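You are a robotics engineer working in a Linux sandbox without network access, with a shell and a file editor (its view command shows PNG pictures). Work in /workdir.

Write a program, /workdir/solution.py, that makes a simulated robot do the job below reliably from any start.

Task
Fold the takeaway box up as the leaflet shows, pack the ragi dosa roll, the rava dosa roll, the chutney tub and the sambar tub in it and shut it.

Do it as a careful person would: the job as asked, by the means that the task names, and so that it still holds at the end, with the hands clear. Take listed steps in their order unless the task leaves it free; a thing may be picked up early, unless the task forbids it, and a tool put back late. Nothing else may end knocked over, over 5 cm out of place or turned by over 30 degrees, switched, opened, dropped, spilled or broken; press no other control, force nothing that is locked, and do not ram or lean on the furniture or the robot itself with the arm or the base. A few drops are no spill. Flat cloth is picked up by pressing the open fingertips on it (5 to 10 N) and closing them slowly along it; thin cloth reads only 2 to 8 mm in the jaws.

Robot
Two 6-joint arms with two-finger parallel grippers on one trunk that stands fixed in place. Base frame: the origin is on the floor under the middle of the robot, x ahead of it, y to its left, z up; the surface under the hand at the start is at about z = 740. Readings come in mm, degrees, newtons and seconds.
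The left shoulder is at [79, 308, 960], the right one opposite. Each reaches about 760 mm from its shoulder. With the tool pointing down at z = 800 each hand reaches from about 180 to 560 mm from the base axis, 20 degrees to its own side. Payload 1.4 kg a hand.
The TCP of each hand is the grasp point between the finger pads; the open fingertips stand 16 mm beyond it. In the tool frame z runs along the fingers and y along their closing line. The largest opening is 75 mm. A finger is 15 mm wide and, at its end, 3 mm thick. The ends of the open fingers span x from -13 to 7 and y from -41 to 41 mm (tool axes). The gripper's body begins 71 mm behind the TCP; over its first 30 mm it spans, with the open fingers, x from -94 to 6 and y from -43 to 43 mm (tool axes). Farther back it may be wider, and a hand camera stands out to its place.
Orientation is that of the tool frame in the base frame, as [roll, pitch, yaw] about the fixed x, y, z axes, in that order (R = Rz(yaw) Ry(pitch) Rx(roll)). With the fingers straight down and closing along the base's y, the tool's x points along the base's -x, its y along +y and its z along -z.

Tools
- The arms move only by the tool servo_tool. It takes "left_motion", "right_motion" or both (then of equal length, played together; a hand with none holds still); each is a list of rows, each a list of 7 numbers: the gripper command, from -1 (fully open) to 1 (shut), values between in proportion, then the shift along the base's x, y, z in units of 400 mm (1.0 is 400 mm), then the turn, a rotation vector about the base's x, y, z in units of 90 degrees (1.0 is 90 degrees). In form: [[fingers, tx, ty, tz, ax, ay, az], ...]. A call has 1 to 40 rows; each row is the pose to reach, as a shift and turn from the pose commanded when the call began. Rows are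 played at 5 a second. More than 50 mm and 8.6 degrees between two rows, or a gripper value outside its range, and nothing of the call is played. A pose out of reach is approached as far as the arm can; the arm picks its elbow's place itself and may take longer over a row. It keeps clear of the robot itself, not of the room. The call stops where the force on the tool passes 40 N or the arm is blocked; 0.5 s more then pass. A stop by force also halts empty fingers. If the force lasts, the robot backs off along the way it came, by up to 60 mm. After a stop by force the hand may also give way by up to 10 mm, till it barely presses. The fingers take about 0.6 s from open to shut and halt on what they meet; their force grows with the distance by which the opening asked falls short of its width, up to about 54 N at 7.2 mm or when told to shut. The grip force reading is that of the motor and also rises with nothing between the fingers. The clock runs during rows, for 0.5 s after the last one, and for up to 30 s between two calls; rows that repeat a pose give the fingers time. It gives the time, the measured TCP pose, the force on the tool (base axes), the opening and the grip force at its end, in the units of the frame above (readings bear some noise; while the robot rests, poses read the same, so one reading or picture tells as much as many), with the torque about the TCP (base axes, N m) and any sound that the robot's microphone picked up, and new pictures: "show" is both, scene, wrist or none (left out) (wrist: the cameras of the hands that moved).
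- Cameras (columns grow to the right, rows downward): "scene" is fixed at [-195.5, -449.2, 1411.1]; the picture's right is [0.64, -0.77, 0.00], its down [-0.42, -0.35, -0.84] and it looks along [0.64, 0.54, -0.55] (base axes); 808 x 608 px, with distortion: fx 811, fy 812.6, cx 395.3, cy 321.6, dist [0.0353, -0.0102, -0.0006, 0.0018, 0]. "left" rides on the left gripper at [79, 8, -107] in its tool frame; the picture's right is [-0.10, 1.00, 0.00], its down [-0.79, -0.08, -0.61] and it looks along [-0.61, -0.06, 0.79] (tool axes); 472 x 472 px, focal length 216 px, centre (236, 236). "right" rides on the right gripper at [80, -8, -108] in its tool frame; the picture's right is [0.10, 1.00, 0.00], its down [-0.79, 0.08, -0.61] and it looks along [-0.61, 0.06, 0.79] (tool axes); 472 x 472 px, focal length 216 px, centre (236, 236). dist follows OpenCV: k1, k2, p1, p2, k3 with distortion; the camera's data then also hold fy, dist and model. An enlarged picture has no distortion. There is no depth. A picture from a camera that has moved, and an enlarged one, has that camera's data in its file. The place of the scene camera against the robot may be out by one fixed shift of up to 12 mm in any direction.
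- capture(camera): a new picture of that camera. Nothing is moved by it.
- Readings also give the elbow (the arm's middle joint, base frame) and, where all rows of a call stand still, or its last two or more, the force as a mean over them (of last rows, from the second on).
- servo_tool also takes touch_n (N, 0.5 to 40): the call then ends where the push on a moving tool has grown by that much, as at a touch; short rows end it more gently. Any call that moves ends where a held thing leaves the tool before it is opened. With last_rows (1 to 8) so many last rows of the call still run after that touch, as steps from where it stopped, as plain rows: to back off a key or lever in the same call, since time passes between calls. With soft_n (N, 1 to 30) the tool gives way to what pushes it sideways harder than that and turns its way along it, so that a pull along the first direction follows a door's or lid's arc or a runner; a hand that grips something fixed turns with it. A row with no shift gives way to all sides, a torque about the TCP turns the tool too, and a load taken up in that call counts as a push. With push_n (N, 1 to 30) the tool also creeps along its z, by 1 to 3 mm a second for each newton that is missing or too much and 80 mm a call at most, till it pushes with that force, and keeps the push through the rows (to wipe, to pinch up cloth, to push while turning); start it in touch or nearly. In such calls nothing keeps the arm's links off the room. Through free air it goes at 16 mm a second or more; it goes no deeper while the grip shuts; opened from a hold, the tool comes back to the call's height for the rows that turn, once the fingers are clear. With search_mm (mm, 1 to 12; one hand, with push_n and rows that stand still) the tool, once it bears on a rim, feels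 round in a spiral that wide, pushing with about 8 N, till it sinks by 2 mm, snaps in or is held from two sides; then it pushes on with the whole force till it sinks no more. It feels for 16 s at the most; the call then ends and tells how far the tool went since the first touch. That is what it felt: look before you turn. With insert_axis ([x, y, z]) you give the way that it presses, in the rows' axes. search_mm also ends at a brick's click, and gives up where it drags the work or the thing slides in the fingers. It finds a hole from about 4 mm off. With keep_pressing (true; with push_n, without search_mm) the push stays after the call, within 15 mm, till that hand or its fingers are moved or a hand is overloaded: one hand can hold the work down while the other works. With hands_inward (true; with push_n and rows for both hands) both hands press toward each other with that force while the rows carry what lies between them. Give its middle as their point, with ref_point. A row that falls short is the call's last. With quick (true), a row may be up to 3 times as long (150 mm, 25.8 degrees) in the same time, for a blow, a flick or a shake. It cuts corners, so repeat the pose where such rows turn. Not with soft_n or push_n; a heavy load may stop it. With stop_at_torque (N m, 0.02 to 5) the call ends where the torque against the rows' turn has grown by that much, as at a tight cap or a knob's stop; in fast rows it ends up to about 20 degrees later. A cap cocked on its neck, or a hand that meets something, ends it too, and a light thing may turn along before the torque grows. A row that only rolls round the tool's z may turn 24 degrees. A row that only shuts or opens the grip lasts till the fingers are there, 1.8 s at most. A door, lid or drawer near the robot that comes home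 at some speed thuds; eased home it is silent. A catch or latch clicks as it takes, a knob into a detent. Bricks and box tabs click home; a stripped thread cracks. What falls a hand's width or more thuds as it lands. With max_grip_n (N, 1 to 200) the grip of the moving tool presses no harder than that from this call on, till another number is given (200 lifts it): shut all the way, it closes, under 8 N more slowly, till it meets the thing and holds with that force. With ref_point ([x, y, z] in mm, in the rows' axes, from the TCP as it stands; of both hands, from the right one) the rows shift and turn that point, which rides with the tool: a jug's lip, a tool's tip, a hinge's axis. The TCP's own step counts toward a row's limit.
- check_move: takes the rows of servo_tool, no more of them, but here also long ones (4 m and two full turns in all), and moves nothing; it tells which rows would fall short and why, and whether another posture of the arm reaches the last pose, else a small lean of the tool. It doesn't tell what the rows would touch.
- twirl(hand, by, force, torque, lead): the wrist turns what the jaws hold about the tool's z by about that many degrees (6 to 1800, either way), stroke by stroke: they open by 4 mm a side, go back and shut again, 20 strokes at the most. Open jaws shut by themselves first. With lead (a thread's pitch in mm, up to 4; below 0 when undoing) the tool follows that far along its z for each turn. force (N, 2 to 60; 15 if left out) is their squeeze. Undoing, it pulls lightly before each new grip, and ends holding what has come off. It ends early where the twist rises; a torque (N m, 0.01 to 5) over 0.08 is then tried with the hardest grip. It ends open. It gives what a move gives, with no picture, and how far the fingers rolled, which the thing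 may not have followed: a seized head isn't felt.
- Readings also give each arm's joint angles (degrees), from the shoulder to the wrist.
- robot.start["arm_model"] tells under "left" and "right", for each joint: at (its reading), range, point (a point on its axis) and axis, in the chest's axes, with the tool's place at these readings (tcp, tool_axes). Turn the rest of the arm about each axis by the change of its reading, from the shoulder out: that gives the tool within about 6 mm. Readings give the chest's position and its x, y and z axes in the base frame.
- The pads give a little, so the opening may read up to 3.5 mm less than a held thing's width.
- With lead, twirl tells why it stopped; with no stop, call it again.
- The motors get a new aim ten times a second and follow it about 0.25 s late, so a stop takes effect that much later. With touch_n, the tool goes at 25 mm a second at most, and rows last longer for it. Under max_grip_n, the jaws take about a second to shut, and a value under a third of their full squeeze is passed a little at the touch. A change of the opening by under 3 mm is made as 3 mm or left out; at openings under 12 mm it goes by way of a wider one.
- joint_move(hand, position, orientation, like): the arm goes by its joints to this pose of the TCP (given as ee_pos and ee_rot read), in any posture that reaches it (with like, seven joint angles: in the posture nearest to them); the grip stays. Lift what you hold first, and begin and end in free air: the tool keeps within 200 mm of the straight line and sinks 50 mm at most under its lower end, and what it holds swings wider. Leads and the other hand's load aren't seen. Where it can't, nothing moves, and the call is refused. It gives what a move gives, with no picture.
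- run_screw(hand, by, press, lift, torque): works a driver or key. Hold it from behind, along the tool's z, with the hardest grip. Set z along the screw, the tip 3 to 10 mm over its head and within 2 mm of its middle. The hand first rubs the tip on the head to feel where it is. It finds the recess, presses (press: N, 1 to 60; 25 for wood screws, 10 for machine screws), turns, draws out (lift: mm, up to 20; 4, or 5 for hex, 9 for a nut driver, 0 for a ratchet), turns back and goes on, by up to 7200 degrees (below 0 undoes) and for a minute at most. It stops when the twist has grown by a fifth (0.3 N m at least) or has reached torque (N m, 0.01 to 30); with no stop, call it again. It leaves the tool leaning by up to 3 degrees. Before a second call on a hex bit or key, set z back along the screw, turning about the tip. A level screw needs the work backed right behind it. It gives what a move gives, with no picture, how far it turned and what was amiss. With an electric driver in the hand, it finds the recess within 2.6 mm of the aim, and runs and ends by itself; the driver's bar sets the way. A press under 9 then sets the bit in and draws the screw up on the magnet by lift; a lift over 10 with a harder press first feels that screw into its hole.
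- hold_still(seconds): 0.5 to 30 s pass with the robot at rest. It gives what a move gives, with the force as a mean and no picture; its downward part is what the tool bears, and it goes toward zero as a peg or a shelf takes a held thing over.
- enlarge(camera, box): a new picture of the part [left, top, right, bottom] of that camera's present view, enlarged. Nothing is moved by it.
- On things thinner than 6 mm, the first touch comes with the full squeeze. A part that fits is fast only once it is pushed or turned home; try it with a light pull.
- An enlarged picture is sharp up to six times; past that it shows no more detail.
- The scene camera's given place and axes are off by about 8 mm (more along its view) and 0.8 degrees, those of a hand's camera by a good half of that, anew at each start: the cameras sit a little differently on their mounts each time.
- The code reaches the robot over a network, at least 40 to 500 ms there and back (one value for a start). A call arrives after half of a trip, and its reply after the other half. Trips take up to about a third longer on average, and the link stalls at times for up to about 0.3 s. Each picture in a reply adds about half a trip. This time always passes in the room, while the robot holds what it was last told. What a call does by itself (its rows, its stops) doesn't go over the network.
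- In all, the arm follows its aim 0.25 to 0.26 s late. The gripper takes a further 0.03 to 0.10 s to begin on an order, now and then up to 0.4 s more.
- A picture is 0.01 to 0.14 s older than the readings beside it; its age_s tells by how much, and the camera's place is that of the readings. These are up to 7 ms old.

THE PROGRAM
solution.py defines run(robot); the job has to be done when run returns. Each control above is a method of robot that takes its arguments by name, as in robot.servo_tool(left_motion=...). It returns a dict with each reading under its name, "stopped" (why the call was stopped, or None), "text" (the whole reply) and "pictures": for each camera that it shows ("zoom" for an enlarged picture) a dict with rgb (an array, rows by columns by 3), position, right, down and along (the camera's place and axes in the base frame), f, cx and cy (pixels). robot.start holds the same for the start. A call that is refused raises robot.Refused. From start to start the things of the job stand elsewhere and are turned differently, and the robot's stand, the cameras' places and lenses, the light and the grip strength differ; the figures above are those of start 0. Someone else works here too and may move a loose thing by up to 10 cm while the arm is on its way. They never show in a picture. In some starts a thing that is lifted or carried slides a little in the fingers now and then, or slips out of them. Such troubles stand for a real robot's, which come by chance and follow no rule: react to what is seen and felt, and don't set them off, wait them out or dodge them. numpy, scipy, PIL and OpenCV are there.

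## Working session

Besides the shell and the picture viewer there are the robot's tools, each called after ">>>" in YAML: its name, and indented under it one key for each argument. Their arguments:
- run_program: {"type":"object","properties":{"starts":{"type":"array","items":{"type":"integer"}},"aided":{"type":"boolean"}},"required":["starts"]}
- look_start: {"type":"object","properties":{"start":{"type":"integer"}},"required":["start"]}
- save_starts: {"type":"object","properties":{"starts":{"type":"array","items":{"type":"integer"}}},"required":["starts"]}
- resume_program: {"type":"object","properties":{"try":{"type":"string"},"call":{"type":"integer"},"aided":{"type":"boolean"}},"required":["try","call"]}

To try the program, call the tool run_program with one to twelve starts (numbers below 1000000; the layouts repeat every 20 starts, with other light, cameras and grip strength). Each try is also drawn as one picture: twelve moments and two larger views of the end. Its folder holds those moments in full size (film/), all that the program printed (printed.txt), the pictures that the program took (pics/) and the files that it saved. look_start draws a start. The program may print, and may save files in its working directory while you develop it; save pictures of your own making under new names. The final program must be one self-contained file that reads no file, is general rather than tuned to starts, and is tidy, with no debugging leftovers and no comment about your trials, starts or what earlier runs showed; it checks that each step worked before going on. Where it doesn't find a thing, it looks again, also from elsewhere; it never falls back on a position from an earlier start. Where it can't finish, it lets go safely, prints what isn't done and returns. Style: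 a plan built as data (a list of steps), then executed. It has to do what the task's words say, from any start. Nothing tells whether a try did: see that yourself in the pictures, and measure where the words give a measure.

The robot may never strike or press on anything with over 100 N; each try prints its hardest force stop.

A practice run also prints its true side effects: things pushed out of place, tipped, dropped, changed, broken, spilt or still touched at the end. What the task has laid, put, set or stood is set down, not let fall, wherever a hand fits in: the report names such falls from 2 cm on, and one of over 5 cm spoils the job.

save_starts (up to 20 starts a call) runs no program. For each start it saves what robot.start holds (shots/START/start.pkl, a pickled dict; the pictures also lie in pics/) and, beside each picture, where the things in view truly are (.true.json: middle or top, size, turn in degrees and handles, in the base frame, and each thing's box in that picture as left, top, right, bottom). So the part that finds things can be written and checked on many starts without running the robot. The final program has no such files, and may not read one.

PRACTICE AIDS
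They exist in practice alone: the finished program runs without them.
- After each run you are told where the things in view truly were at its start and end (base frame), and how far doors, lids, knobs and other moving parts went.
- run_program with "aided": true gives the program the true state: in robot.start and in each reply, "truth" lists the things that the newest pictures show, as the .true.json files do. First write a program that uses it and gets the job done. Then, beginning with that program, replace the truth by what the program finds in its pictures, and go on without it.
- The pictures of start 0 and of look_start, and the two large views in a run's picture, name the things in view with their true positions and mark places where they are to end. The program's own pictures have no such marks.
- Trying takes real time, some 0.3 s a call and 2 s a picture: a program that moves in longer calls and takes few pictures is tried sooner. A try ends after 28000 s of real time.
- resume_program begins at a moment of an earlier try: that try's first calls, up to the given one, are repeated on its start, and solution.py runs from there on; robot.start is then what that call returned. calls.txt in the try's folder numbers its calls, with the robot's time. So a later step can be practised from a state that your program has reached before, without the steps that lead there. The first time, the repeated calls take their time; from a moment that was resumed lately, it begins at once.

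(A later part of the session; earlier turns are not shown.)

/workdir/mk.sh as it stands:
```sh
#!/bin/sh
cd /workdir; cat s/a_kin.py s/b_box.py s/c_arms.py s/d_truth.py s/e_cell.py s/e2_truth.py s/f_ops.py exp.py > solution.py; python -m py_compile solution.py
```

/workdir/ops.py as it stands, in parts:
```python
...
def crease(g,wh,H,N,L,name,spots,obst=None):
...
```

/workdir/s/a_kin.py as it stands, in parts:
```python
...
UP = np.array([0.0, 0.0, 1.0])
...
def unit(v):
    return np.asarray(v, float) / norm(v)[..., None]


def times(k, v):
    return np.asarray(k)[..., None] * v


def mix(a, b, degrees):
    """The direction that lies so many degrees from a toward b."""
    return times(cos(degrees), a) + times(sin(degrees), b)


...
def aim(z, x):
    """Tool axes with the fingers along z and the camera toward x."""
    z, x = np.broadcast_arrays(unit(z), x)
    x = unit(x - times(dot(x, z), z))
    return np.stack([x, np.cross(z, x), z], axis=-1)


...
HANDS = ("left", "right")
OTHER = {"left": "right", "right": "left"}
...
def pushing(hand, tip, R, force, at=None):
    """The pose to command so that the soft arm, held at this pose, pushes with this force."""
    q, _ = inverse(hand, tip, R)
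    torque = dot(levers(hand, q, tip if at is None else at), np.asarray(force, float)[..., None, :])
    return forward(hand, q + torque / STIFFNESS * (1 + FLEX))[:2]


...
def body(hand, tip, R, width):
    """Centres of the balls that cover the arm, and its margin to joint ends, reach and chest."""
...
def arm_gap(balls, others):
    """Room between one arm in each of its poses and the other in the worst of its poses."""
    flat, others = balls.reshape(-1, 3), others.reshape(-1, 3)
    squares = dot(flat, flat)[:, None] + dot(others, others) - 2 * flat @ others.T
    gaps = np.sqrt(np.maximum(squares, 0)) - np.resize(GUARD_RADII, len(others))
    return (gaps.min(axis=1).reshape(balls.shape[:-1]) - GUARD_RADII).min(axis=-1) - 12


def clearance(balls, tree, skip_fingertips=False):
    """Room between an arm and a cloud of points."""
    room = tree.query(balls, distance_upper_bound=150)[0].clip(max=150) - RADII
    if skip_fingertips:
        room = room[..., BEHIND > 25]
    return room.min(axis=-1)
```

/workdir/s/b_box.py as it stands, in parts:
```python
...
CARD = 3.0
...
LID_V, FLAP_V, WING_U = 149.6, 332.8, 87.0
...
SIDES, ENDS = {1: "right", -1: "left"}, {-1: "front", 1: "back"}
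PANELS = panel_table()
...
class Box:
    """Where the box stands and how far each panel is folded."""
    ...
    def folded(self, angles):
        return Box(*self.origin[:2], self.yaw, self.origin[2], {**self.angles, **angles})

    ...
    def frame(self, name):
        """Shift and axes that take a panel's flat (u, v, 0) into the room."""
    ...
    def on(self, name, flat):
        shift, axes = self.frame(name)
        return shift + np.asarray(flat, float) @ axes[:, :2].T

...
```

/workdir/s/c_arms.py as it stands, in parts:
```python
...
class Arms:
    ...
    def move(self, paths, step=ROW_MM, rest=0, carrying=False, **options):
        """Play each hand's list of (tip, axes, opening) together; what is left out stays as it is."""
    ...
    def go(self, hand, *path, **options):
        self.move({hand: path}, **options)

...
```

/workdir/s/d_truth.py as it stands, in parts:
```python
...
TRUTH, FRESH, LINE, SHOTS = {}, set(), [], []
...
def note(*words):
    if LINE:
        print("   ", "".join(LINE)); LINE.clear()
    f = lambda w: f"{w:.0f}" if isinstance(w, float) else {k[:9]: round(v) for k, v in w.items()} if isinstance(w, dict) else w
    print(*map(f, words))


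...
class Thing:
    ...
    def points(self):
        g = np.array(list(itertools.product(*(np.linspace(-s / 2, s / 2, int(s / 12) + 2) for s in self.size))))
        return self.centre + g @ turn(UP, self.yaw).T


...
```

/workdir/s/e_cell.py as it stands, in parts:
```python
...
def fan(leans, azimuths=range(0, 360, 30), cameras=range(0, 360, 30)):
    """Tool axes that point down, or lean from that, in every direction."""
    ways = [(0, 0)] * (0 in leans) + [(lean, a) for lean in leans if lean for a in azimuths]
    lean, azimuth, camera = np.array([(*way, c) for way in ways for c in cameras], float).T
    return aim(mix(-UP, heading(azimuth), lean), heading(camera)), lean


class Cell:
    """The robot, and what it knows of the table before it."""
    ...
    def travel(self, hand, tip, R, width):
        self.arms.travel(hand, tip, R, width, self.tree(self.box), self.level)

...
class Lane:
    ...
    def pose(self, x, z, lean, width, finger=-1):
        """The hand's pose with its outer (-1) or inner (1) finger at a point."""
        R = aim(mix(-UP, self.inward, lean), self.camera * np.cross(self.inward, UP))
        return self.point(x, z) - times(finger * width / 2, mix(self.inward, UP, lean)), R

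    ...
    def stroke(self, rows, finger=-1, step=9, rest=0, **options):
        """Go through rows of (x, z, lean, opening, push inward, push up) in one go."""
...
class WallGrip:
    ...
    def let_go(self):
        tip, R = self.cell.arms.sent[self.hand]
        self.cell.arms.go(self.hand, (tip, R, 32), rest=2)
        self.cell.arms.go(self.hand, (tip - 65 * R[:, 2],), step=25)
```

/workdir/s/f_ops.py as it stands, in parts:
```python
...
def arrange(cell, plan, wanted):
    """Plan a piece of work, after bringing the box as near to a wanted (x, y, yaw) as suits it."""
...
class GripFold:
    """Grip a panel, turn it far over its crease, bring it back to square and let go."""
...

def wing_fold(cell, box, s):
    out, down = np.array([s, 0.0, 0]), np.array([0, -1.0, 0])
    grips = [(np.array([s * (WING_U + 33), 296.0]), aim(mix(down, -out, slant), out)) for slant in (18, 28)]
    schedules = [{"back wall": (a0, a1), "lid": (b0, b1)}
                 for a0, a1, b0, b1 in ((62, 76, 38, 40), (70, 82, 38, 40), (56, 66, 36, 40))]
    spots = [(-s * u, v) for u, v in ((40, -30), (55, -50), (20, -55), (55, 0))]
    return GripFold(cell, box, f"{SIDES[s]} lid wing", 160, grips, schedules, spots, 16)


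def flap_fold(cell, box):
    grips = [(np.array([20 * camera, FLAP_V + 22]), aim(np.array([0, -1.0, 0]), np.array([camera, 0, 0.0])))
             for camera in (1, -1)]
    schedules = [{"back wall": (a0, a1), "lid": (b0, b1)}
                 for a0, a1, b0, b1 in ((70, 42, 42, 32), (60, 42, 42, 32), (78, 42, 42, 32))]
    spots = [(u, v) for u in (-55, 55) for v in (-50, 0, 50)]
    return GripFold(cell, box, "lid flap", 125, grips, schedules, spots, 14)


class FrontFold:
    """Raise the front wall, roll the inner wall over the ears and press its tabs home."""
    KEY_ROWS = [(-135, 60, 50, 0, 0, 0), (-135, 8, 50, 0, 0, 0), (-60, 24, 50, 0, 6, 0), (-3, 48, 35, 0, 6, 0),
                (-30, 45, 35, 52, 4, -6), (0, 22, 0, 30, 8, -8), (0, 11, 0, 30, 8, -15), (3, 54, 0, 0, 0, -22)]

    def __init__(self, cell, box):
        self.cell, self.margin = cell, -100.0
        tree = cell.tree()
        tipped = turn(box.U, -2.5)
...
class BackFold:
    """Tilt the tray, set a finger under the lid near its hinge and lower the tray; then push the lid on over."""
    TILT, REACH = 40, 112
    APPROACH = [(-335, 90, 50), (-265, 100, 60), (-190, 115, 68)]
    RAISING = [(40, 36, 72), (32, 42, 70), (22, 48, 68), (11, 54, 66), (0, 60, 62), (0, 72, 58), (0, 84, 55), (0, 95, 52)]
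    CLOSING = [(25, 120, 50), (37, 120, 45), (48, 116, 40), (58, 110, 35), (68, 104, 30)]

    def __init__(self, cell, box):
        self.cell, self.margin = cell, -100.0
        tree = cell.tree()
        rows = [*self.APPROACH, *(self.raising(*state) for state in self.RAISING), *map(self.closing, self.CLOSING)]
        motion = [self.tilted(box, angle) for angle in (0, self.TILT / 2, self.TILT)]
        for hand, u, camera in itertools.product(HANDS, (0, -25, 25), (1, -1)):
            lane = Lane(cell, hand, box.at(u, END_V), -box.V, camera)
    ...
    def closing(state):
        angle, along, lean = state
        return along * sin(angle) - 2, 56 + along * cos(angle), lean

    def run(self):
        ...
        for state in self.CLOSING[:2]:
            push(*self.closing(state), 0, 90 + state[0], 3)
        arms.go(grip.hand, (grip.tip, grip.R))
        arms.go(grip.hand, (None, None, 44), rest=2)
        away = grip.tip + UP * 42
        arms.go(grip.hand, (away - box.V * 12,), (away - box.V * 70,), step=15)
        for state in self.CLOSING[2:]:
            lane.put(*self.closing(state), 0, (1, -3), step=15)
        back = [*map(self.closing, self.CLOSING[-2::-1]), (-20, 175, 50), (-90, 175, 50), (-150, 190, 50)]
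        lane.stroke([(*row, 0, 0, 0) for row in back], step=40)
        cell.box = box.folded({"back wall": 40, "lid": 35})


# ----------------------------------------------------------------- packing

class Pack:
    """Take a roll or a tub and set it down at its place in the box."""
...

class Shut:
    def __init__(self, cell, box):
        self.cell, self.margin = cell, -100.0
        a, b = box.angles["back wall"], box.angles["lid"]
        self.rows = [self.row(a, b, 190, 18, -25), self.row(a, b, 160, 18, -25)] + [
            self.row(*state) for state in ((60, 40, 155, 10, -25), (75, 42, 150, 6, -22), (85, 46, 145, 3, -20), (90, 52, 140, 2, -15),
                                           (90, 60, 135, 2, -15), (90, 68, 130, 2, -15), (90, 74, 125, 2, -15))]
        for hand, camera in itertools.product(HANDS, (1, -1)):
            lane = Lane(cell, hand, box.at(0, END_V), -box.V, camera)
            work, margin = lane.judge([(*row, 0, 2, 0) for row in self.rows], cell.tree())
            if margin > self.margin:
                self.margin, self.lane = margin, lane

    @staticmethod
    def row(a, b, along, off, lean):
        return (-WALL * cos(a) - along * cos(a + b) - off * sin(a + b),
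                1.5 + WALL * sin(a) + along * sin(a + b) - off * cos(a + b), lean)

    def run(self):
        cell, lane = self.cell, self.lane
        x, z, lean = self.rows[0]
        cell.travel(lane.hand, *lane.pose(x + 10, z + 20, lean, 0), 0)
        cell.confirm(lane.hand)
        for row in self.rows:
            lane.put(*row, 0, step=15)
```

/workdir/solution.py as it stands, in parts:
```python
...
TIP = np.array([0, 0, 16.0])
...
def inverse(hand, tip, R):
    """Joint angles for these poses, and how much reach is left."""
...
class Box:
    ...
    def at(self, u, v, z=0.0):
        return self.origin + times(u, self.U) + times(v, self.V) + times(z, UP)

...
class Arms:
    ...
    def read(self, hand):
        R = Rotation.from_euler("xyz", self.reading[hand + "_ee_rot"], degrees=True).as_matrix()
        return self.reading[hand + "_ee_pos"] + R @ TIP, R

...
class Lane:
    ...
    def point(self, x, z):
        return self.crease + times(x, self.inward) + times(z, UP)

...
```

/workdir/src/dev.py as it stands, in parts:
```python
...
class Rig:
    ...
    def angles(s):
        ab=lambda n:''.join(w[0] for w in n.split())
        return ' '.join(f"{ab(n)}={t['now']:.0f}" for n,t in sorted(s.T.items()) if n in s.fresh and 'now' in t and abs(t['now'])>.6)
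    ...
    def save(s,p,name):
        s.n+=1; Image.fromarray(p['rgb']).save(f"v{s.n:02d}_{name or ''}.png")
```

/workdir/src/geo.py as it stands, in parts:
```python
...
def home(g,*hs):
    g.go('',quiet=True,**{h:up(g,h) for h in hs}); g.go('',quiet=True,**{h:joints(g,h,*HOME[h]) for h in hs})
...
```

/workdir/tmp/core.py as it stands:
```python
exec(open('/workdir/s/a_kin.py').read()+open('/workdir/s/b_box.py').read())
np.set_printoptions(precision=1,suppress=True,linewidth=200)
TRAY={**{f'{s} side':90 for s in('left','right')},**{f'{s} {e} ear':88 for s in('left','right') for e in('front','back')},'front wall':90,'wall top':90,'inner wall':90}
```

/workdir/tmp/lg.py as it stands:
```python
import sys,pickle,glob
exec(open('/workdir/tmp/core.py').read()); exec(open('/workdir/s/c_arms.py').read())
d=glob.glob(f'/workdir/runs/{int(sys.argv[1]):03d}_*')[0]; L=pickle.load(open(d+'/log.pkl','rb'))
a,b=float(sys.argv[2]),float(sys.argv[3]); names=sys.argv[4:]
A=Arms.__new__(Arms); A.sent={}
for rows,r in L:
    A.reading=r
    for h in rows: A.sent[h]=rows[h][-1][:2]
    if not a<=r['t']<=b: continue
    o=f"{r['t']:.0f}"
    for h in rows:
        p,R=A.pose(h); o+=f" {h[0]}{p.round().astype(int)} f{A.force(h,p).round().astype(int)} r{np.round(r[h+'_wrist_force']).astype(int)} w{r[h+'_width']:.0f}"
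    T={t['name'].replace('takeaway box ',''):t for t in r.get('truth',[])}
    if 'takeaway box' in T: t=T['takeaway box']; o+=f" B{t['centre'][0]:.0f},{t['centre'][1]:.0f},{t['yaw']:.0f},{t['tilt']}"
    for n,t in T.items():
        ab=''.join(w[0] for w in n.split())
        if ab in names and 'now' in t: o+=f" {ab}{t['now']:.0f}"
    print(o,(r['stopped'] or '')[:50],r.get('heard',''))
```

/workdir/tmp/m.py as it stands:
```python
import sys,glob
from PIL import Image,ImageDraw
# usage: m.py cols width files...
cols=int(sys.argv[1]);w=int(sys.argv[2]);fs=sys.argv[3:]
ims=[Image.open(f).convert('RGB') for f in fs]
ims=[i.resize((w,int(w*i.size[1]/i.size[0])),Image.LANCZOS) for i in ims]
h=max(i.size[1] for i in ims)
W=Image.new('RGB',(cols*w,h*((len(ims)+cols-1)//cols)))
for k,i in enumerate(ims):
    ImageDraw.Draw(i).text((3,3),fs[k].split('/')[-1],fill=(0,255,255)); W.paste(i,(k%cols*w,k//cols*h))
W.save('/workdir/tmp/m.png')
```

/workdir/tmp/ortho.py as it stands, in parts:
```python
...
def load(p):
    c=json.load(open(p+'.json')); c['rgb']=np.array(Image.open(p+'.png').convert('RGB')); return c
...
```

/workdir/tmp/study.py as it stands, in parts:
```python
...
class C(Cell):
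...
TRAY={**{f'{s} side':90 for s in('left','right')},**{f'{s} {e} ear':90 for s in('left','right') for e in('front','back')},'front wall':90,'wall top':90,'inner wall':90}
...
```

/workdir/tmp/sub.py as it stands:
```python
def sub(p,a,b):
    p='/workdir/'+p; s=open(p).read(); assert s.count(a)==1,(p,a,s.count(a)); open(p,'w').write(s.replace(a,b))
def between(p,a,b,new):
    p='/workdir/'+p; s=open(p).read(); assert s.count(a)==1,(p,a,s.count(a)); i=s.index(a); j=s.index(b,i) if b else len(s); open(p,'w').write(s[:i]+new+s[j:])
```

```bash
cd /workdir && python - <<'E'
import sys; sys.path.insert(0,'tmp')
from sub import *
between('s/f_ops.py',"def wing_fold(cell, box, s):","class FrontFold:",'''def wing_fold(cell, box, s):
    out, down = np.array([s, 0.0, 0]), np.array([0, -1.0, 0])
    grips = [(np.array([s * (WING_U + 33), 296.0]), aim(mix(down, -out, slant), camera * out))
             for camera, slant in ((1, 20), (1, 30), (-1, 5))]
    a, b = box.angles["back wall"], box.angles["lid"]
    schedules = [{"back wall": (a + first, a + last), "lid": (b + first / 2, b + last / 2)}
                 for first, last in ((0, 0), (0, 20), (14, 20), (14, 36))]
    spots = [(-s * u, v) for u, v in ((40, -30), (55, -50), (20, -55), (55, 0))]
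    return GripFold(cell, box, f"{SIDES[s]} lid wing", 150, grips, schedules, spots, 16)


def flap_fold(cell, box):
    down, across = np.array([0, -1.0, 0]), np.array([1.0, 0, 0])
    grips = [(np.array([u, FLAP_V + 22]), aim(mix(down, across, -0.6 * u), camera * across))
             for camera in (1, -1) for u in (0, 40, -40)]
    a, b = box.angles["back wall"], box.angles["lid"]
    schedules = [{"back wall": (a + first, a - last), "lid": (b + first / 2, b - last)}
                 for first in (0, 20) for last in (10, 22)]
    spots = [(u, v) for u in (-55, 55) for v in (-50, 0, 50)]
    return GripFold(cell, box, "lid flap", 136, grips, schedules, spots, 14)


''')
between('s/f_ops.py',"        back = [*map(self.closing, self.CLOSING[-2::-1])","# ----------------------------------------------------------------- packing",'''        lane.stroke([(*self.closing(state), 0, 0, -3) for state in self.CLOSING[-2:1:-1]], step=25)
        arms.go(grip.hand, (away - box.V * 12, None, 70), (grip.tip - box.V * 12,), (grip.tip - box.V * 4, None, 0), step=20, rest=3)
        lane.stroke([(x, z, 50, 0, 0, 0) for x, z in ((60, 150), (20, 170), (-30, 175), (-90, 175), (-130, 190))], step=30)
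        grip.let_go()
        cell.box = box.folded({"back wall": 43, "lid": 35})


''')
sub('s/f_ops.py',"(58, 110, 35), (68, 104, 30)]","(58, 110, 35), (68, 104, 30), (78, 98, 30)]")
between('s/f_ops.py',"class Shut:","",'''class Clamp:
    """An open hand astride an edge of the lid: one finger on the lid, the other against what hangs from that edge."""
    AXES, LEANS = fan((20, 30, 40, 50, 60), range(0, 360, 15), range(0, 360, 15))

    def __init__(self, hand, name, states, edge, trees):
        """edge: the place on the flat crease; states: the box on its way, the last two with the panel pushed in."""
        self.hand, self.margin, self.edge, self.name = hand, -100.0, np.array(edge, float), name
        self.away = np.array(PANELS[name][2], float)
        frames = [state.frame("lid")[1] for state in states]
        self.best = -1e9
        for width in (45, 60, 74):
            R = self.AXES
            jaws = R[..., 1] * np.sign(R[..., 1] @ (frames[-1][:, :2] @ self.away))[:, None]
            keep = np.ones(len(R), bool)
            for axes in (frames[-3], frames[-1]):
                out, depth = axes[:, :2] @ self.away, width * jaws @ axes[:, 2]
                keep &= (depth > 17) & (depth < 38) & (width * jaws @ out > 20)
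                keep &= (R[..., 2] @ out < -0.3) & (R[..., 2] @ axes[:, 2] > 0.25)
            R, jaws, margin, balls = R[keep], jaws[keep], 40.0, []
            for state, tree in zip(states, trees):
                if len(R):
                    swept, room = body(hand, self.tips(state, R, jaws, width, 0), R, width)
                    margin = np.minimum.reduce([np.broadcast_to(margin, room.shape), room, 3 * clearance(swept, tree, True) + 18])
                    balls.append(swept)
            if len(R):
                depth = width * jaws @ frames[-3][:, 2]
                score = np.minimum(margin, 25) + 0.5 * np.minimum(depth, 26)
                i = np.argmax(score)
                if score[i] > self.best:
                    self.best, self.margin, self.R, self.jaws, self.width = score[i], margin[i], R[i], jaws[i], width
                    self.balls = np.array(balls)[:, i]

    def tips(self, state, R, jaws, width, gap, above=0):
        """Where the hand is with one finger on the lid and the other so far outside the crease."""
        axes = state.frame("lid")[1]
        out, down = axes[:, :2] @ self.away, axes[:, 2]
        rise = CARD / 2 + above + np.maximum(-13 * R[..., 0] @ down, 7 * R[..., 0] @ down)
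        on_lid = state.on("lid", self.edge) + times(gap - width * jaws @ out, out) - times(rise, down)
        return on_lid + jaws * width / 2

    def row(self, state, gap, above=0, inward=0, downward=0):
        axes = state.frame("lid")[1]
        tip = self.tips(state, self.R, self.jaws, self.width, gap, above)
        return (*pushing(self.hand, tip, self.R, axes @ [*(-inward * self.away), downward]), self.width)

    def gap(self, arms, state):
        tip, R = arms.pose(self.hand)
        outer = tip + R[:, 1] * np.sign(R[:, 1] @ self.jaws) * self.width / 2
        return state.frame("lid")[1].T @ (outer - state.on("lid", self.edge))


class Shut:
    """Lower the lid with both hands holding the wings in, tuck the flap and press the lid home."""

    def __init__(self, cell, box):
        self.cell, self.margin = cell, -100.0
        states = self.states(box)
        clutter = cell.clutter()
        trees = [cKDTree(np.vstack([clutter, state.points()])) for state in states]
        sides = {hand: s for s in SIDES for hand in HANDS if (s * box.U[1] > 0) == (hand == "left")}
        for first in HANDS:
            second = OTHER[first]
            clamps = {hand: Clamp(hand, f"{SIDES[sides[hand]]} lid wing", states[skip:5], (sides[hand] * WING_U, LID_V + 125),
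                                  trees[skip:5]) for hand, skip in ((first, 0), (second, 1))}
            margin = min(clamp.margin for clamp in clamps.values())
            if margin < max(self.margin, 0):
                continue
            margin = min(margin, arm_gap(clamps[second].balls[-1], clamps[first].balls[-1]) + 10)
            for hand, u in itertools.product(HANDS, (25, 50)):
                tuck = Clamp(hand, "lid flap", states[4:], (sides[hand] * u, FLAP_V), trees[4:])
                least = min(margin, tuck.margin)
                if least > 0:
                    least = min(least, arm_gap(tuck.balls, clamps[OTHER[hand]].balls[-1]).min() + 10)
                if least > self.margin:
                    self.margin, self.clamps, self.tuck, self.first = least, clamps, tuck, first

    @staticmethod
    def states(box):
        a, b = box.angles["back wall"], box.angles["lid"]
        inside = {f"{side} lid wing": 90 for side in SIDES.values()}
        return [box, box.folded({"back wall": 68, "lid": max(b + 5, 40)})] + [
            box.folded({"back wall": a, "lid": b, **inside, "lid flap": flap})
            for a, b, flap in ((80, 44, 70), (88, 52, 70), (90, 67, 70), (90, 72, 90), (90, 79, 90))]

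    def run(self):
        cell, arms, clamps, tuck = self.cell, self.cell.arms, self.clamps, self.tuck
        first, second = clamps[self.first], clamps[OTHER[self.first]]
        states = self.states(cell.box)
        note("shut", self.margin, self.first, tuck.hand, [(c.width, c.R[:, 2].round(2).tolist()) for c in (first, second, tuck)])

        def tell(tag, state, *hands):
            b = TRUTH["takeaway box"]
            note(tag, cell.angles(), b["centre"][:2], *[c.gap(arms, state) for c in hands])

        cell.travel(first.hand, *first.row(states[0], 70, 20))
        arms.go(first.hand, first.row(states[0], 18, 18), first.row(states[1], 18), step=15)
        cell.box = states[1]
        tell("one", states[1], first)
        cell.travel(second.hand, *second.row(states[1], 70, 15))
        arms.go(second.hand, second.row(states[1], 18, 8), step=15)
        arms.move({c.hand: [c.row(states[1], 0, 0, 3)] for c in (first, second)}, step=10, rest=1)
        tell("two", states[1], first, second)
        for state in states[2:5]:
            arms.move({c.hand: [c.row(state, -2, 0, 4, 1.5)] for c in (first, second)}, step=10, rest=1)
            tell("down", state, first, second)
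        keeper, leaver = clamps[OTHER[tuck.hand]], clamps[tuck.hand]
        arms.move({c.hand: [c.row(states[4], 4, 0, 0, 2)] for c in (first, second)}, step=10)
        arms.go(leaver.hand, leaver.row(states[4], 25, 25), leaver.row(states[4], 50, 50), step=15)
        cell.box = states[4]
        tell("left", states[4], keeper)
        cell.travel(tuck.hand, *tuck.row(states[4], 45, 30))
        arms.go(tuck.hand, tuck.row(states[4], 20, 3), step=12)
        tell("ready", states[4], tuck)
        for state, gap in ((states[4], 0), (states[5], -4), (states[6], -4)):
            arms.move({tuck.hand: [tuck.row(state, gap, 0, 3, 2)], keeper.hand: [keeper.row(state, 4, 0, 0, 1)]}, step=8, rest=1)
            tell("tuck", state, tuck)
''')
E
cat > exp.py <<'E'
@guarded
def run(robot):
    cell=Cell(robot); cell.survey()
    if cell.box.angles["lid flap"]<30: arrange(cell,lambda b:flap_fold(cell,b),(350,0,270)).run(); cell.survey()
    for n,p in (("ragi dosa roll",(-58,0)),("rava dosa roll",(-12,0)),("chutney tub",(45,36)),("sambar tub",(45,-36))):
        Pack(cell,n,[(p[0]*np.sign(cell.box.U[1]),p[1])]).run(); cell.survey()
E
./mk.sh; cat > tmp/t1.py <<'E'
import sys; sys.path.insert(0,'tmp')
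from study import *
for b0 in (27,40):
  print(b0)
  for yaw in (180,210,240,270):
    row=str(yaw)
    for x in (320,360,400):
        for y in (-60,0,60):
            t=time.time()
            s=Shut(C(),Box(x,y,yaw,740,{**TRAY,'back wall':43,'lid':b0,'left lid wing':75,'right lid wing':75,'lid flap':70}))
            row+=f' {s.margin:4.0f}'
        row+=' |'
    print(row,round(time.time()-t,2))
E
python tmp/t1.py
```

```text
27
180 -100 -100  -16 |  -33  -15   -3 | -100   -4   -2 | 0.37
210 -100 -100    9 | -100 -100 -100 | -100 -100 -100 | 0.13
240   27   27   27 |    8   20   20 | -100    7   24 | 0.24
270   16   16   16 |   18   16   18 | -100 -100 -100 | 0.13
40
180 -100 -100  -16 |  -17  -15   -3 |    1    0   -2 | 0.36
210 -100 -100   16 | -100 -100 -100 | -100 -100 -100 | 0.13
240   27   27   27 |   21    9    5 |    6    7   18 | 0.25
270   17   17   17 |   28   28   28 |   10   10   10 | 0.35
```

```bash
cd /workdir && tail -3 runs/058_start5/calls.txt
```

```text
450 994.0 s servo_tool
451 994.4 s capture
452 997.5 s servo_tool
```

>>> resume_program:
  try: "058_start5"
  call: 452
  aided: true

```text
start 5: the program ran to its end; ended at 1207 s after 86 calls; force stops 0; side effects: none; picture: runs/059_start5/film.png
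truly, at the start (base frame, mm): takeaway box middle [407.0, 28.0, 741.0], turned 161.0 degrees; ragi dosa roll middle [550.0, -489.0, 756.0], turned -71.0 degrees; takeaway box inside top [406.0, 26.0, 743.0], turned 161.0 degrees; rava dosa roll middle [568.0, -547.0, 756.0], turned -74.0 degrees; chutney tub middle [325.0, 354.0, 754.0], turned 168.0 degrees; sambar tub middle [636.0, 238.0, 754.0], turned 30.0 degrees; takeaway box lid middle [328.0, -200.0, 741.0], turned to 0.0 degrees (shut 90.0, open 0.0); takeaway box lid flap middle [290.0, -308.0, 741.0], turned to 0.0 degrees (shut 90.0, open 0.0); takeaway box left lid wing middle [428.0, -239.0, 741.0], turned to 0.0 degrees (shut 90.0, open 0.0); takeaway box right lid wing middle [224.0, -168.0, 741.0], turned to 0.0 degrees (shut 90.0, open 0.0); takeaway box back wall middle [366.0, -89.0, 741.0], turned to -0.0 degrees (shut 90.0, open 0.0); takeaway box left back ear middle [478.0, -127.0, 742.0], turned to 0.0 degrees (shut 90.0, open 0.0); takeaway box right back ear middle [255.0, -50.0, 742.0], turned to 0.0 degrees (shut 90.0, open 0.0); takeaway box right front ear middle [335.0, 182.0, 741.0], turned to 0.0 degrees (shut 90.0, open 0.0); takeaway box left side middle [518.0, -11.0, 741.0], turned to -0.0 degrees (shut 90.0, open 0.0); takeaway box right side middle [295.0, 66.0, 741.0], turned to -0.0 degrees (shut 90.0, open 0.0)
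truly, at the end (base frame, mm): takeaway box middle [340.0, -13.0, 741.0], turned -77.0 degrees; ragi dosa roll middle [356.0, -77.0, 755.0], turned -76.0 degrees; takeaway box inside top [341.0, -13.0, 743.0], turned -77.0 degrees; rava dosa roll middle [344.0, -38.0, 755.0], turned -76.0 degrees; chutney tub middle [364.0, 43.0, 757.0], turned -47.0 degrees; sambar tub middle [298.0, 17.0, 757.0], turned -36.0 degrees; takeaway box left side middle [319.0, 75.0, 768.0], turned to 91.3 degrees (shut 90.0, open 0.0); takeaway box inner wall middle [252.0, -34.0, 769.0], turned to 92.8 degrees (shut 90.0, open 0.0); takeaway box wall top middle [249.0, -35.0, 795.0], turned to 86.4 degrees (shut 90.0, open 0.0); takeaway box front wall middle [246.0, -35.0, 768.0], turned to 89.5 degrees (shut 90.0, open 0.0); takeaway box left back ear middle [417.0, 68.0, 767.0], turned to 88.5 degrees (shut 90.0, open 0.0); takeaway box right front ear middle [263.0, -96.0, 769.0], turned to 89.6 degrees (shut 90.0, open 0.0); takeaway box right side middle [361.0, -103.0, 768.0], turned to 89.0 degrees (shut 90.0, open 0.0); takeaway box back wall middle [458.0, 15.0, 751.0], turned to 20.7 degrees (shut 90.0, open 0.0); takeaway box right back ear middle [445.0, -53.0, 769.0], turned to 90.2 degrees (shut 90.0, open 0.0); takeaway box left lid wing middle [512.0, 124.0, 842.0], turned to 72.1 degrees (shut 90.0, open 0.0)
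truly, parts that move: takeaway box lid turns from 90 (shut) to 0 (open) degrees: 0 at the start, -1.6 to 63.8 on the way, 24.8 at the end; takeaway box lid flap turns from 90 (shut) to 0 (open) degrees: 0 at the start, -24.1 to 134 on the way, 74.5 at the end; takeaway box left lid wing turns from 90 (shut) to 0 (open) degrees: 0 at the start, 0 to 130.9 on the way, 72.1 at the end; takeaway box right lid wing turns from 90 (shut) to 0 (open) degrees: 0 at the start, -0.7 to 141.3 on the way, 78.1 at the end; takeaway box back wall turns from 90 (shut) to 0 (open) degrees: -0 at the start, -3 to 90.5 on the way, 20.7 at the end; takeaway box left back ear turns from 90 (shut) to 0 (open) degrees: 0 at the start, 0 to 89.6 on the way, 88.5 at the end; takeaway box right back ear turns from 90 (shut) to 0 (open) degrees: 0 at the start, 0 to 90.6 on the way, 90.2 at the end; takeaway box right front ear turns from 90 (shut) to 0 (open) degrees: 0 at the start, 0 to 90.1 on the way, 89.6 at the end
t=1011 [341. -16.] -77 fw=90 wt=86 iw=93 bw=42 l=27 lf=-10 rs=89 rlw=78 rfe=90 rbe=90 ls=89 llw=72 lfe=90 lbe=88
arrange GripFold [341. -16. -77.] 27 None
lid flap left {'back wall': 62, 'lid': 37, 'lid flap': 4} {'back wall': 20, 'lid': 5, 'lid flap': 136} 23 bw=54 fw=90 iw=93 llw=72 ls=89 l=47 lf=2 rbe=90 rs=89 wt=86
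  top 2 fw=90 iw=93 llw=72 ls=89 l=17 lf=134 rbe=90 rlw=78 rs=89 wt=86
t=1068 [343. -17.] -77 fw=90 wt=86 iw=93 bw=21 l=25 lf=74 rs=89 rlw=78 rfe=90 rbe=90 ls=89 llw=72 lfe=90 lbe=88
pack ragi dosa roll right 36 (np.float64(-12.0), np.float64(-12.0)) (np.float64(58.0), 0)
  held 27 6
  at 27 [-0.1  0.1  0.6]
t=1103 [343. -17.] -77 fw=90 wt=86 iw=93 bw=21 l=25 lf=74 rs=89 rlw=78 rfe=90 rbe=90 ls=89 llw=72 lfe=90 lbe=88
pack rava dosa roll right 19 (np.float64(-24.0), np.float64(0.0)) (np.float64(12.0), 0)
  held 27 5
  at 27 [ 0.4  0.3 -1. ]
t=1138 [342. -16.] -77 fw=90 wt=86 iw=93 bw=21 l=25 lf=74 rs=89 rlw=78 rfe=90 rbe=90 ls=89 llw=72 lfe=90 lbe=88
pack chutney tub left 40 (np.float64(0.0), np.float64(0.0)) (np.float64(-45.0), 36)
  held 55 7
  at 55 [ 1.2  0.4 -4.4]
t=1183 [342. -15.] -77 fw=90 wt=86 iw=93 bw=21 l=25 lf=74 rs=89 rlw=78 rfe=90 rbe=90 ls=89 llw=72 lfe=90 lbe=88
pack sambar tub left 25 (np.float64(-36.0), np.float64(0.0)) (np.float64(-45.0), -36)
  held 55 12
  at 55 [  0.5  -6.  -19.8]
TROUBLE the left hand fell short
end
```

```bash
cd /workdir && python tmp/lg.py 59 1183 1210 | cut -c1-150; python - <<'E'
import pickle,glob,numpy as np
from PIL import Image
S=sorted(glob.glob('runs/059_start5/shot*.pkl'))
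s=pickle.load(open(S[-1],'rb')); Image.fromarray(s['picture']['rgb']).save('tmp/a.png'); print(s['tag'],s['sent']['left'])
E
python tmp/m.py 2 640 runs/059_start5/film/$(ls runs/059_start5/film | sort | sed -n 12p) tmp/a.png
```

```text
1187 l[639 236 795] f[ 1 -1 -2] r[-10   0   0] w72 B342,-15,-77,0  
1189 l[638 236 749] f[ 1 -1 -2] r[2 0 1] w72 B342,-15,-77,0  
1193 l[638 235 748] f[ 1  0 -1] r[-2 -1  0] w55 B342,-15,-77,0  
1195 l[637 237 785] f[0 0 1] r[ 2  0 -2] w55 B342,-15,-77,0  
1200 l[294  19 823] f[ 0 -2 -4] r[ 4 -1  1] w55 B342,-15,-77,0  
1203 l[297  15 768] f[ 0 -3 -8] r[-2  1  2] w55 B342,-15,-77,0  
1204 l[296  10 764] f[  0  -7 -20] r[ 1  3 20] w55 B341,-14,-77,0  
1206 l[298   8 767] f[  0  -9 -24] r[-1  0  1] w64 B340,-13,-77,0  
confirm (array([295.80101923,  17.48128787, 821.11449677]), array([[ 2.36533678e-01,  9.56304756e-01, -1.71851776e-01],
       [ 7.73666799e-01, -2.92371705e-01, -5.62101832e-01],
       [-5.87785252e-01,  1.18943909e-17, -8.09016994e-01]]))
```

View /workdir/tmp/m.png

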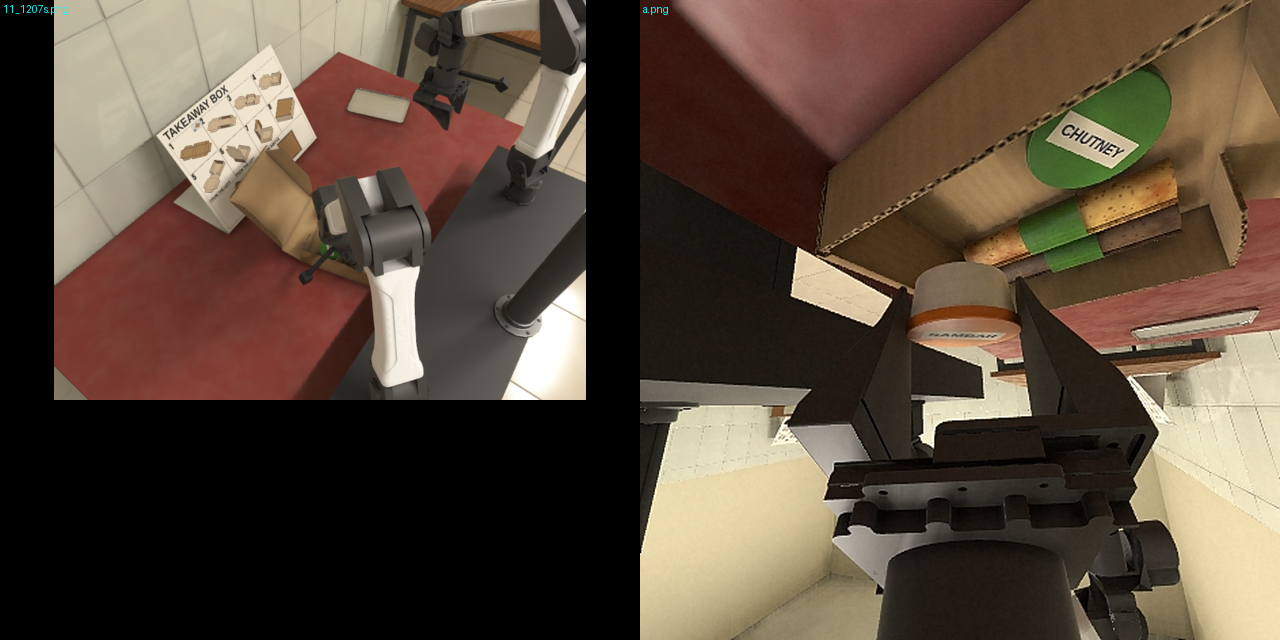

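```bash
cd /workdir && cat > tmp/t1.py <<'E'
import pickle
exec(open('/workdir/solution.py').read())
L=pickle.load(open('runs/059_start5/log.pkl','rb'))
for rows,r in L[-5:]:
    tip,R,w=rows['left'][-1]
    print(tip,np.degrees(inverse('left',tip,R)[0]),body('left',tip,R,w)[1].round(),r['left_joint angles'],r['left_wrist_force'],r['left_ft_torque'])
    T={t['name']:t for t in r['truth']}
    print('   ',[(n[:4],T[n]['centre'],T[n].get('tilt')) for n in ('sambar tub','chutney tub','rava dosa roll') if n in T])
E
python tmp/t1.py
```

```text
[638.6 235.8 787.1] [ -2.   58.8  61.7  29.8 -21.2  32.3] 44.0 [1.9, 58.7, 0.0, 62.0, 29.8, 68.8, -32.5] [2.3, -0.1, -2.3] [-0.02, -0.07, 0.01]
    [('samb', [635.0, 238.0, 791.0], 0), ('chut', [366.0, 41.0, 757.0], 0), ('rava', [345.0, -39.0, 755.0], 0)]
[295.8  17.5 821.1] [-39.8  19.2 119.3  25.8 -32.8  62.5] 78.0 [39.7, 18.6, 0.0, 119.9, 25.6, 57.1, -62.6] [3.5, -1.1, 0.6] [0.01, 0.05, 0.0]
    [('samb', [296.0, 25.0, 829.0], 0), ('chut', [366.0, 41.0, 757.0], 0), ('rava', [345.0, -39.0, 755.0], 0)]
[295.8  17.5 763.1] [-39.8  27.9 123.3  13.1 -32.8  62.5] 65.0 [39.8, 27.2, 0.0, 123.8, 12.3, 56.7, -62.3] [-2.5, 0.6, 2.5] [0.08, 0.0, 0.05]
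    [('samb', [298.0, 22.0, 774.0], 1), ('chut', [366.0, 41.0, 757.0], 0), ('rava', [345.0, -39.0, 755.0], 0)]
[295.8  17.5 751.1] [-39.8  30.  123.8  10.5 -32.8  62.5] 65.0 [39.6, 28.7, 0.0, 123.7, 10.5, 55.0, -61.5] [0.6, 3.0, 20.2] [0.74, 0.68, -0.18]
    [('samb', [299.0, 17.0, 771.0], 3), ('chut', [366.0, 42.0, 757.0], 0), ('rava', [345.0, -39.0, 755.0], 0)]
[295.8  17.5 751.1] [-39.8  30.  123.8  10.5 -32.8  62.5] 49.0 [39.4, 28.4, 0.0, 123.6, 10.4, 54.4, -61.1] [-0.7, 0.2, 1.0] [-0.06, -0.05, 0.01]
    [('samb', [298.0, 17.0, 757.0], 0), ('chut', [364.0, 43.0, 757.0], 0), ('rava', [344.0, -38.0, 755.0], 0)]
```

```bash
cd /workdir && tail -4 runs/059_start5/calls.txt; cat > exp.py <<'E'
@guarded
def run(robot):
    print(robot.start["text"][:300])
    cell=Cell(robot)
    print(robot.check_move(left_motion=[[0.5,0,0,-16/400,0,0,0]])["text"][:300])
    cell.box=Box(341,-14,-77,740,{"left side":90,"right side":90,"front wall":90,"wall top":90,"inner wall":90,"back wall":21,"lid":25})
    t=np.array([330.,-210,870]); z=unit(np.array([290,60,790.])-t)
    cell.travel("right",t,aim(mix(z,-UP,15),np.array([-0.3,0,1.])),75)
    Image.fromarray(robot.capture(camera="right")["pictures"]["right"]["rgb"]).save("r.png")
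    Image.fromarray(robot.enlarge(camera="scene",box=[330,270,600,470])["pictures"]["zoom"]["rgb"]).save("z.png")
E
./mk.sh
```

```text
535 1200.7 s capture
536 1202.6 s servo_tool
537 1204.3 s servo_tool
538 1206.4 s servo_tool
```

>>> resume_program:
  try: "059_start5"
  call: 538
  aided: true

```text
start 5: the program ran to its end; ended at 1212 s after 4 calls; force stops 0; side effects: none; picture: runs/060_start5/film.png
truly, at the start (base frame, mm): takeaway box middle [407.0, 28.0, 741.0], turned 161.0 degrees; ragi dosa roll middle [550.0, -489.0, 756.0], turned -71.0 degrees; takeaway box inside top [406.0, 26.0, 743.0], turned 161.0 degrees; rava dosa roll middle [568.0, -547.0, 756.0], turned -74.0 degrees; chutney tub middle [325.0, 354.0, 754.0], turned 168.0 degrees; sambar tub middle [636.0, 238.0, 754.0], turned 30.0 degrees; takeaway box lid middle [328.0, -200.0, 741.0], turned to 0.0 degrees (shut 90.0, open 0.0); takeaway box lid flap middle [290.0, -308.0, 741.0], turned to 0.0 degrees (shut 90.0, open 0.0); takeaway box left lid wing middle [428.0, -239.0, 741.0], turned to 0.0 degrees (shut 90.0, open 0.0); takeaway box right lid wing middle [224.0, -168.0, 741.0], turned to 0.0 degrees (shut 90.0, open 0.0); takeaway box back wall middle [366.0, -89.0, 741.0], turned to -0.0 degrees (shut 90.0, open 0.0); takeaway box left back ear middle [478.0, -127.0, 742.0], turned to 0.0 degrees (shut 90.0, open 0.0); takeaway box right back ear middle [255.0, -50.0, 742.0], turned to 0.0 degrees (shut 90.0, open 0.0); takeaway box right front ear middle [335.0, 182.0, 741.0], turned to 0.0 degrees (shut 90.0, open 0.0); takeaway box left side middle [518.0, -11.0, 741.0], turned to -0.0 degrees (shut 90.0, open 0.0); takeaway box right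 side middle [295.0, 66.0, 741.0], turned to -0.0 degrees (shut 90.0, open 0.0)
truly, at the end (base frame, mm): takeaway box middle [340.0, -13.0, 741.0], turned -77.0 degrees; ragi dosa roll middle [356.0, -77.0, 755.0], turned -76.0 degrees; takeaway box inside top [341.0, -13.0, 743.0], turned -77.0 degrees; rava dosa roll middle [344.0, -38.0, 755.0], turned -76.0 degrees; chutney tub middle [364.0, 43.0, 757.0], turned -47.0 degrees; sambar tub middle [298.0, 17.0, 757.0], turned -36.0 degrees; takeaway box left side middle [319.0, 75.0, 768.0], turned to 91.3 degrees (shut 90.0, open 0.0); takeaway box inner wall middle [252.0, -34.0, 769.0], turned to 92.8 degrees (shut 90.0, open 0.0); takeaway box wall top middle [249.0, -35.0, 795.0], turned to 86.4 degrees (shut 90.0, open 0.0); takeaway box front wall middle [246.0, -35.0, 768.0], turned to 89.5 degrees (shut 90.0, open 0.0); takeaway box left back ear middle [417.0, 68.0, 767.0], turned to 88.5 degrees (shut 90.0, open 0.0); takeaway box right side middle [361.0, -103.0, 768.0], turned to 89.0 degrees (shut 90.0, open 0.0); takeaway box back wall middle [458.0, 15.0, 751.0], turned to 20.7 degrees (shut 90.0, open 0.0); takeaway box right back ear middle [445.0, -53.0, 769.0], turned to 90.2 degrees (shut 90.0, open 0.0); takeaway box left lid wing middle [512.0, 124.0, 842.0], turned to 72.1 degrees (shut 90.0, open 0.0); takeaway box lid middle [545.0, 35.0, 826.0], turned to 24.8 degrees (shut 90.0, open 0.0)
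truly, parts that move: takeaway box lid turns from 90 (shut) to 0 (open) degrees: 0 at the start, 0 to 46.7 on the way, 24.8 at the end; takeaway box lid flap turns from 90 (shut) to 0 (open) degrees: 0 at the start, -10.1 to 134 on the way, 74.5 at the end; takeaway box left lid wing turns from 90 (shut) to 0 (open) degrees: 0 at the start, 0 to 72.2 on the way, 72.1 at the end; takeaway box right lid wing turns from 90 (shut) to 0 (open) degrees: 0 at the start, 0 to 78.2 on the way, 78.1 at the end; takeaway box back wall turns from 90 (shut) to 0 (open) degrees: -0 at the start, -0 to 54 on the way, 20.7 at the end; takeaway box left back ear turns from 90 (shut) to 0 (open) degrees: 0 at the start, 0 to 88.5 on the way, 88.5 at the end; takeaway box right back ear turns from 90 (shut) to 0 (open) degrees: 0 at the start, 0 to 90.3 on the way, 90.2 at the end; takeaway box right front ear turns from 90 (shut) to 0 (open) degrees: 0 at the start, 0 to 0 on the way, 0 at the end
t: 1206.4
left_ee_pos: [299.2, 18.6, 776.7]
left_ee_rot: [-179.8, 39.2, 73.8]
left_wrist_force: [0.1, 0.6, 0.3]
left_mean force: [-0.2, 0.51, -0.12]
left_ft_torque: [0.0, 0.03, 0.02]
left_width: 64.0
left_finger_force: 0.0
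left_joint angles: [39.4, 28.4, 0.0, 123.6, 10.4, 54.4, -61.1]
left_elbow: [1
every row is in reach
end
```

```bash
cd /workdir && python tmp/m.py 2 640 runs/060_start5/r.png runs/060_start5/z.png; grep -rh "out of reach" runs/0*/printed.txt | cut -c1-400 | head -5
```

```text
 t=7 l:[386.1  -2.3 897. ] e[-1.4  7.7 -3. ] F[ 4. -2.  0.] w75 | left hand out of reach, approached as far as the arm can: row 14 (row 14: joint 6 at its end (1 is at the shoulder); short by 7.0 mm and 5.0 degrees)
 t=9 l:[376.4  -1.8 898.1] e[26.4  8.2 -1.9] F[ 1. -0. -0.] w0 | left hand out of reach, approached as far as the arm can: row 1 (row 1: joint 6 at its end (1 is at the shoulder); short by 10.0 mm and 0.0 degrees)
 t=37 l:[410.5 232.  773.2] e[-9.4  0.1 -5.5] F[-4.  1.  2.] w0 box[448  62 741],154,0 rfe=19 | left hand out of reach, approached as far as the arm can: row 1 (row 1: joint 4 at its end (1 is at the shoulder); short by 5.0 mm and 5.0 degrees)
 t=40 l:[410.6 232.5 773.4] e[-28.8  16.3 -61.5] F[ 0.  0. -1.] w49 box[448  62 741],154,0 rfe=19 | left hand out of reach, approached as far as the arm can: row 1 (row 1: joint 4 at its end (1 is at the shoulder); short by 22.0 mm and 0.0 degrees)
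 t=60 l:[306.2 154.3 759.7] e[-29.2  17.2  16.7] F[-1. -0.  4.] w0 box[446  59 741],149,0 rfe=65 rs=22 | left hand out of reach, approached as far as the arm can: row 18 (row 18: the arm would meet the robot's body; short by 17.0 mm and 0.0 degrees)
```

View /workdir/tmp/m.png

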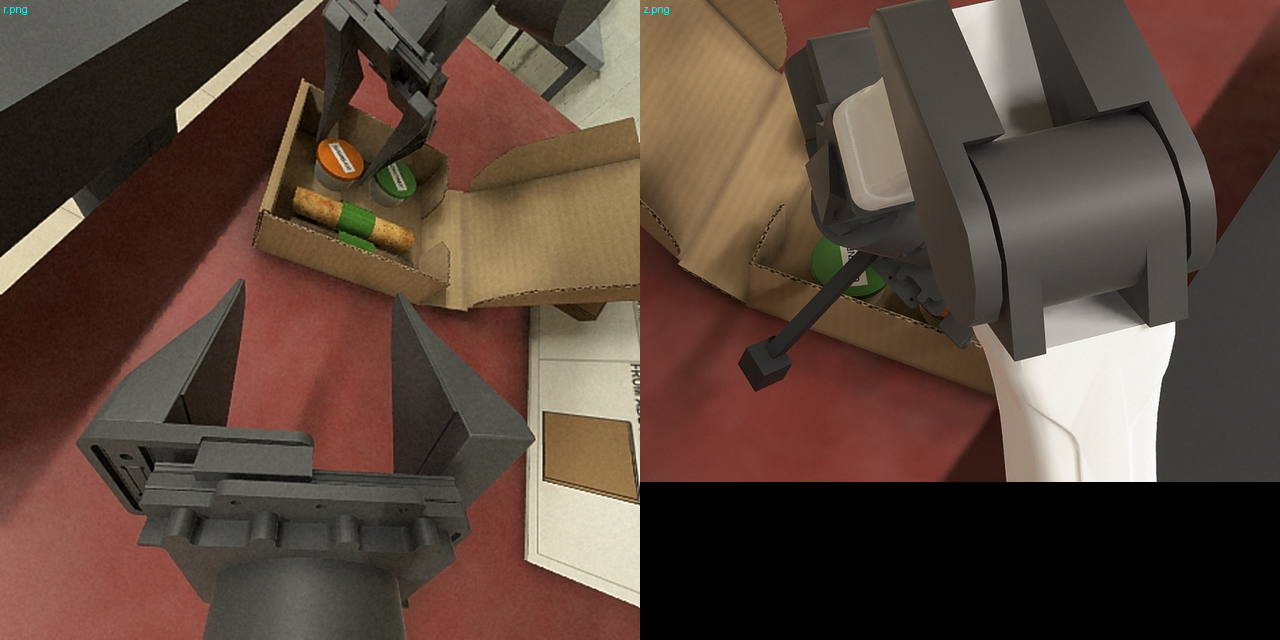

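```bash
cd /workdir && cat > tmp/t1.py <<'E'
import pickle
exec(open('/workdir/solution.py').read())
L=pickle.load(open('runs/059_start5/log.pkl','rb'))
r=L[-2][1]; R=Rotation.from_euler('xyz',r['left_ee_rot'],degrees=True).as_matrix(); tip=r['left_ee_pos']+R@TIP
b=Box(341,-14,-77,740)
for u in (-90,-75,-60,-45,-30): print('front',u,(b.at(u,-88.7,56)-tip)@R)
for v in (-88,-70,-50,-30,-10,10): print('side',v,(b.at(-90.1,v,54.7)-tip)@R)
print(r['left_width'],R)
E
python tmp/t1.py; python - <<'E'
from PIL import Image
im=Image.open('/workdir/runs/060_start5/r.png').crop((170,0,350,180)).resize((900,900),Image.BICUBIC); im.point(lambda v:int(255*(v/255)**0.6)).save('/workdir/tmp/m.png')
E
```

```text
front -90 [ -2.5 -71.1 -41.5]
front -75 [-12.7 -63.7 -33.4]
front -60 [-23.  -56.3 -25.3]
front -45 [-33.2 -48.9 -17.2]
front -30 [-43.4 -41.6  -9. ]
side -88 [ -1.4 -70.6 -40.7]
side -70 [  5.6 -54.9 -46.3]
side -50 [ 13.2 -37.5 -52.5]
side -30 [ 20.9 -20.1 -58.6]
side -10 [ 28.6  -2.7 -64.8]
side 10 [ 36.3  14.7 -71. ]
55.0 [[ 0.2  1.  -0.2]
 [ 0.8 -0.3 -0.6]
 [-0.6 -0.  -0.8]]
```

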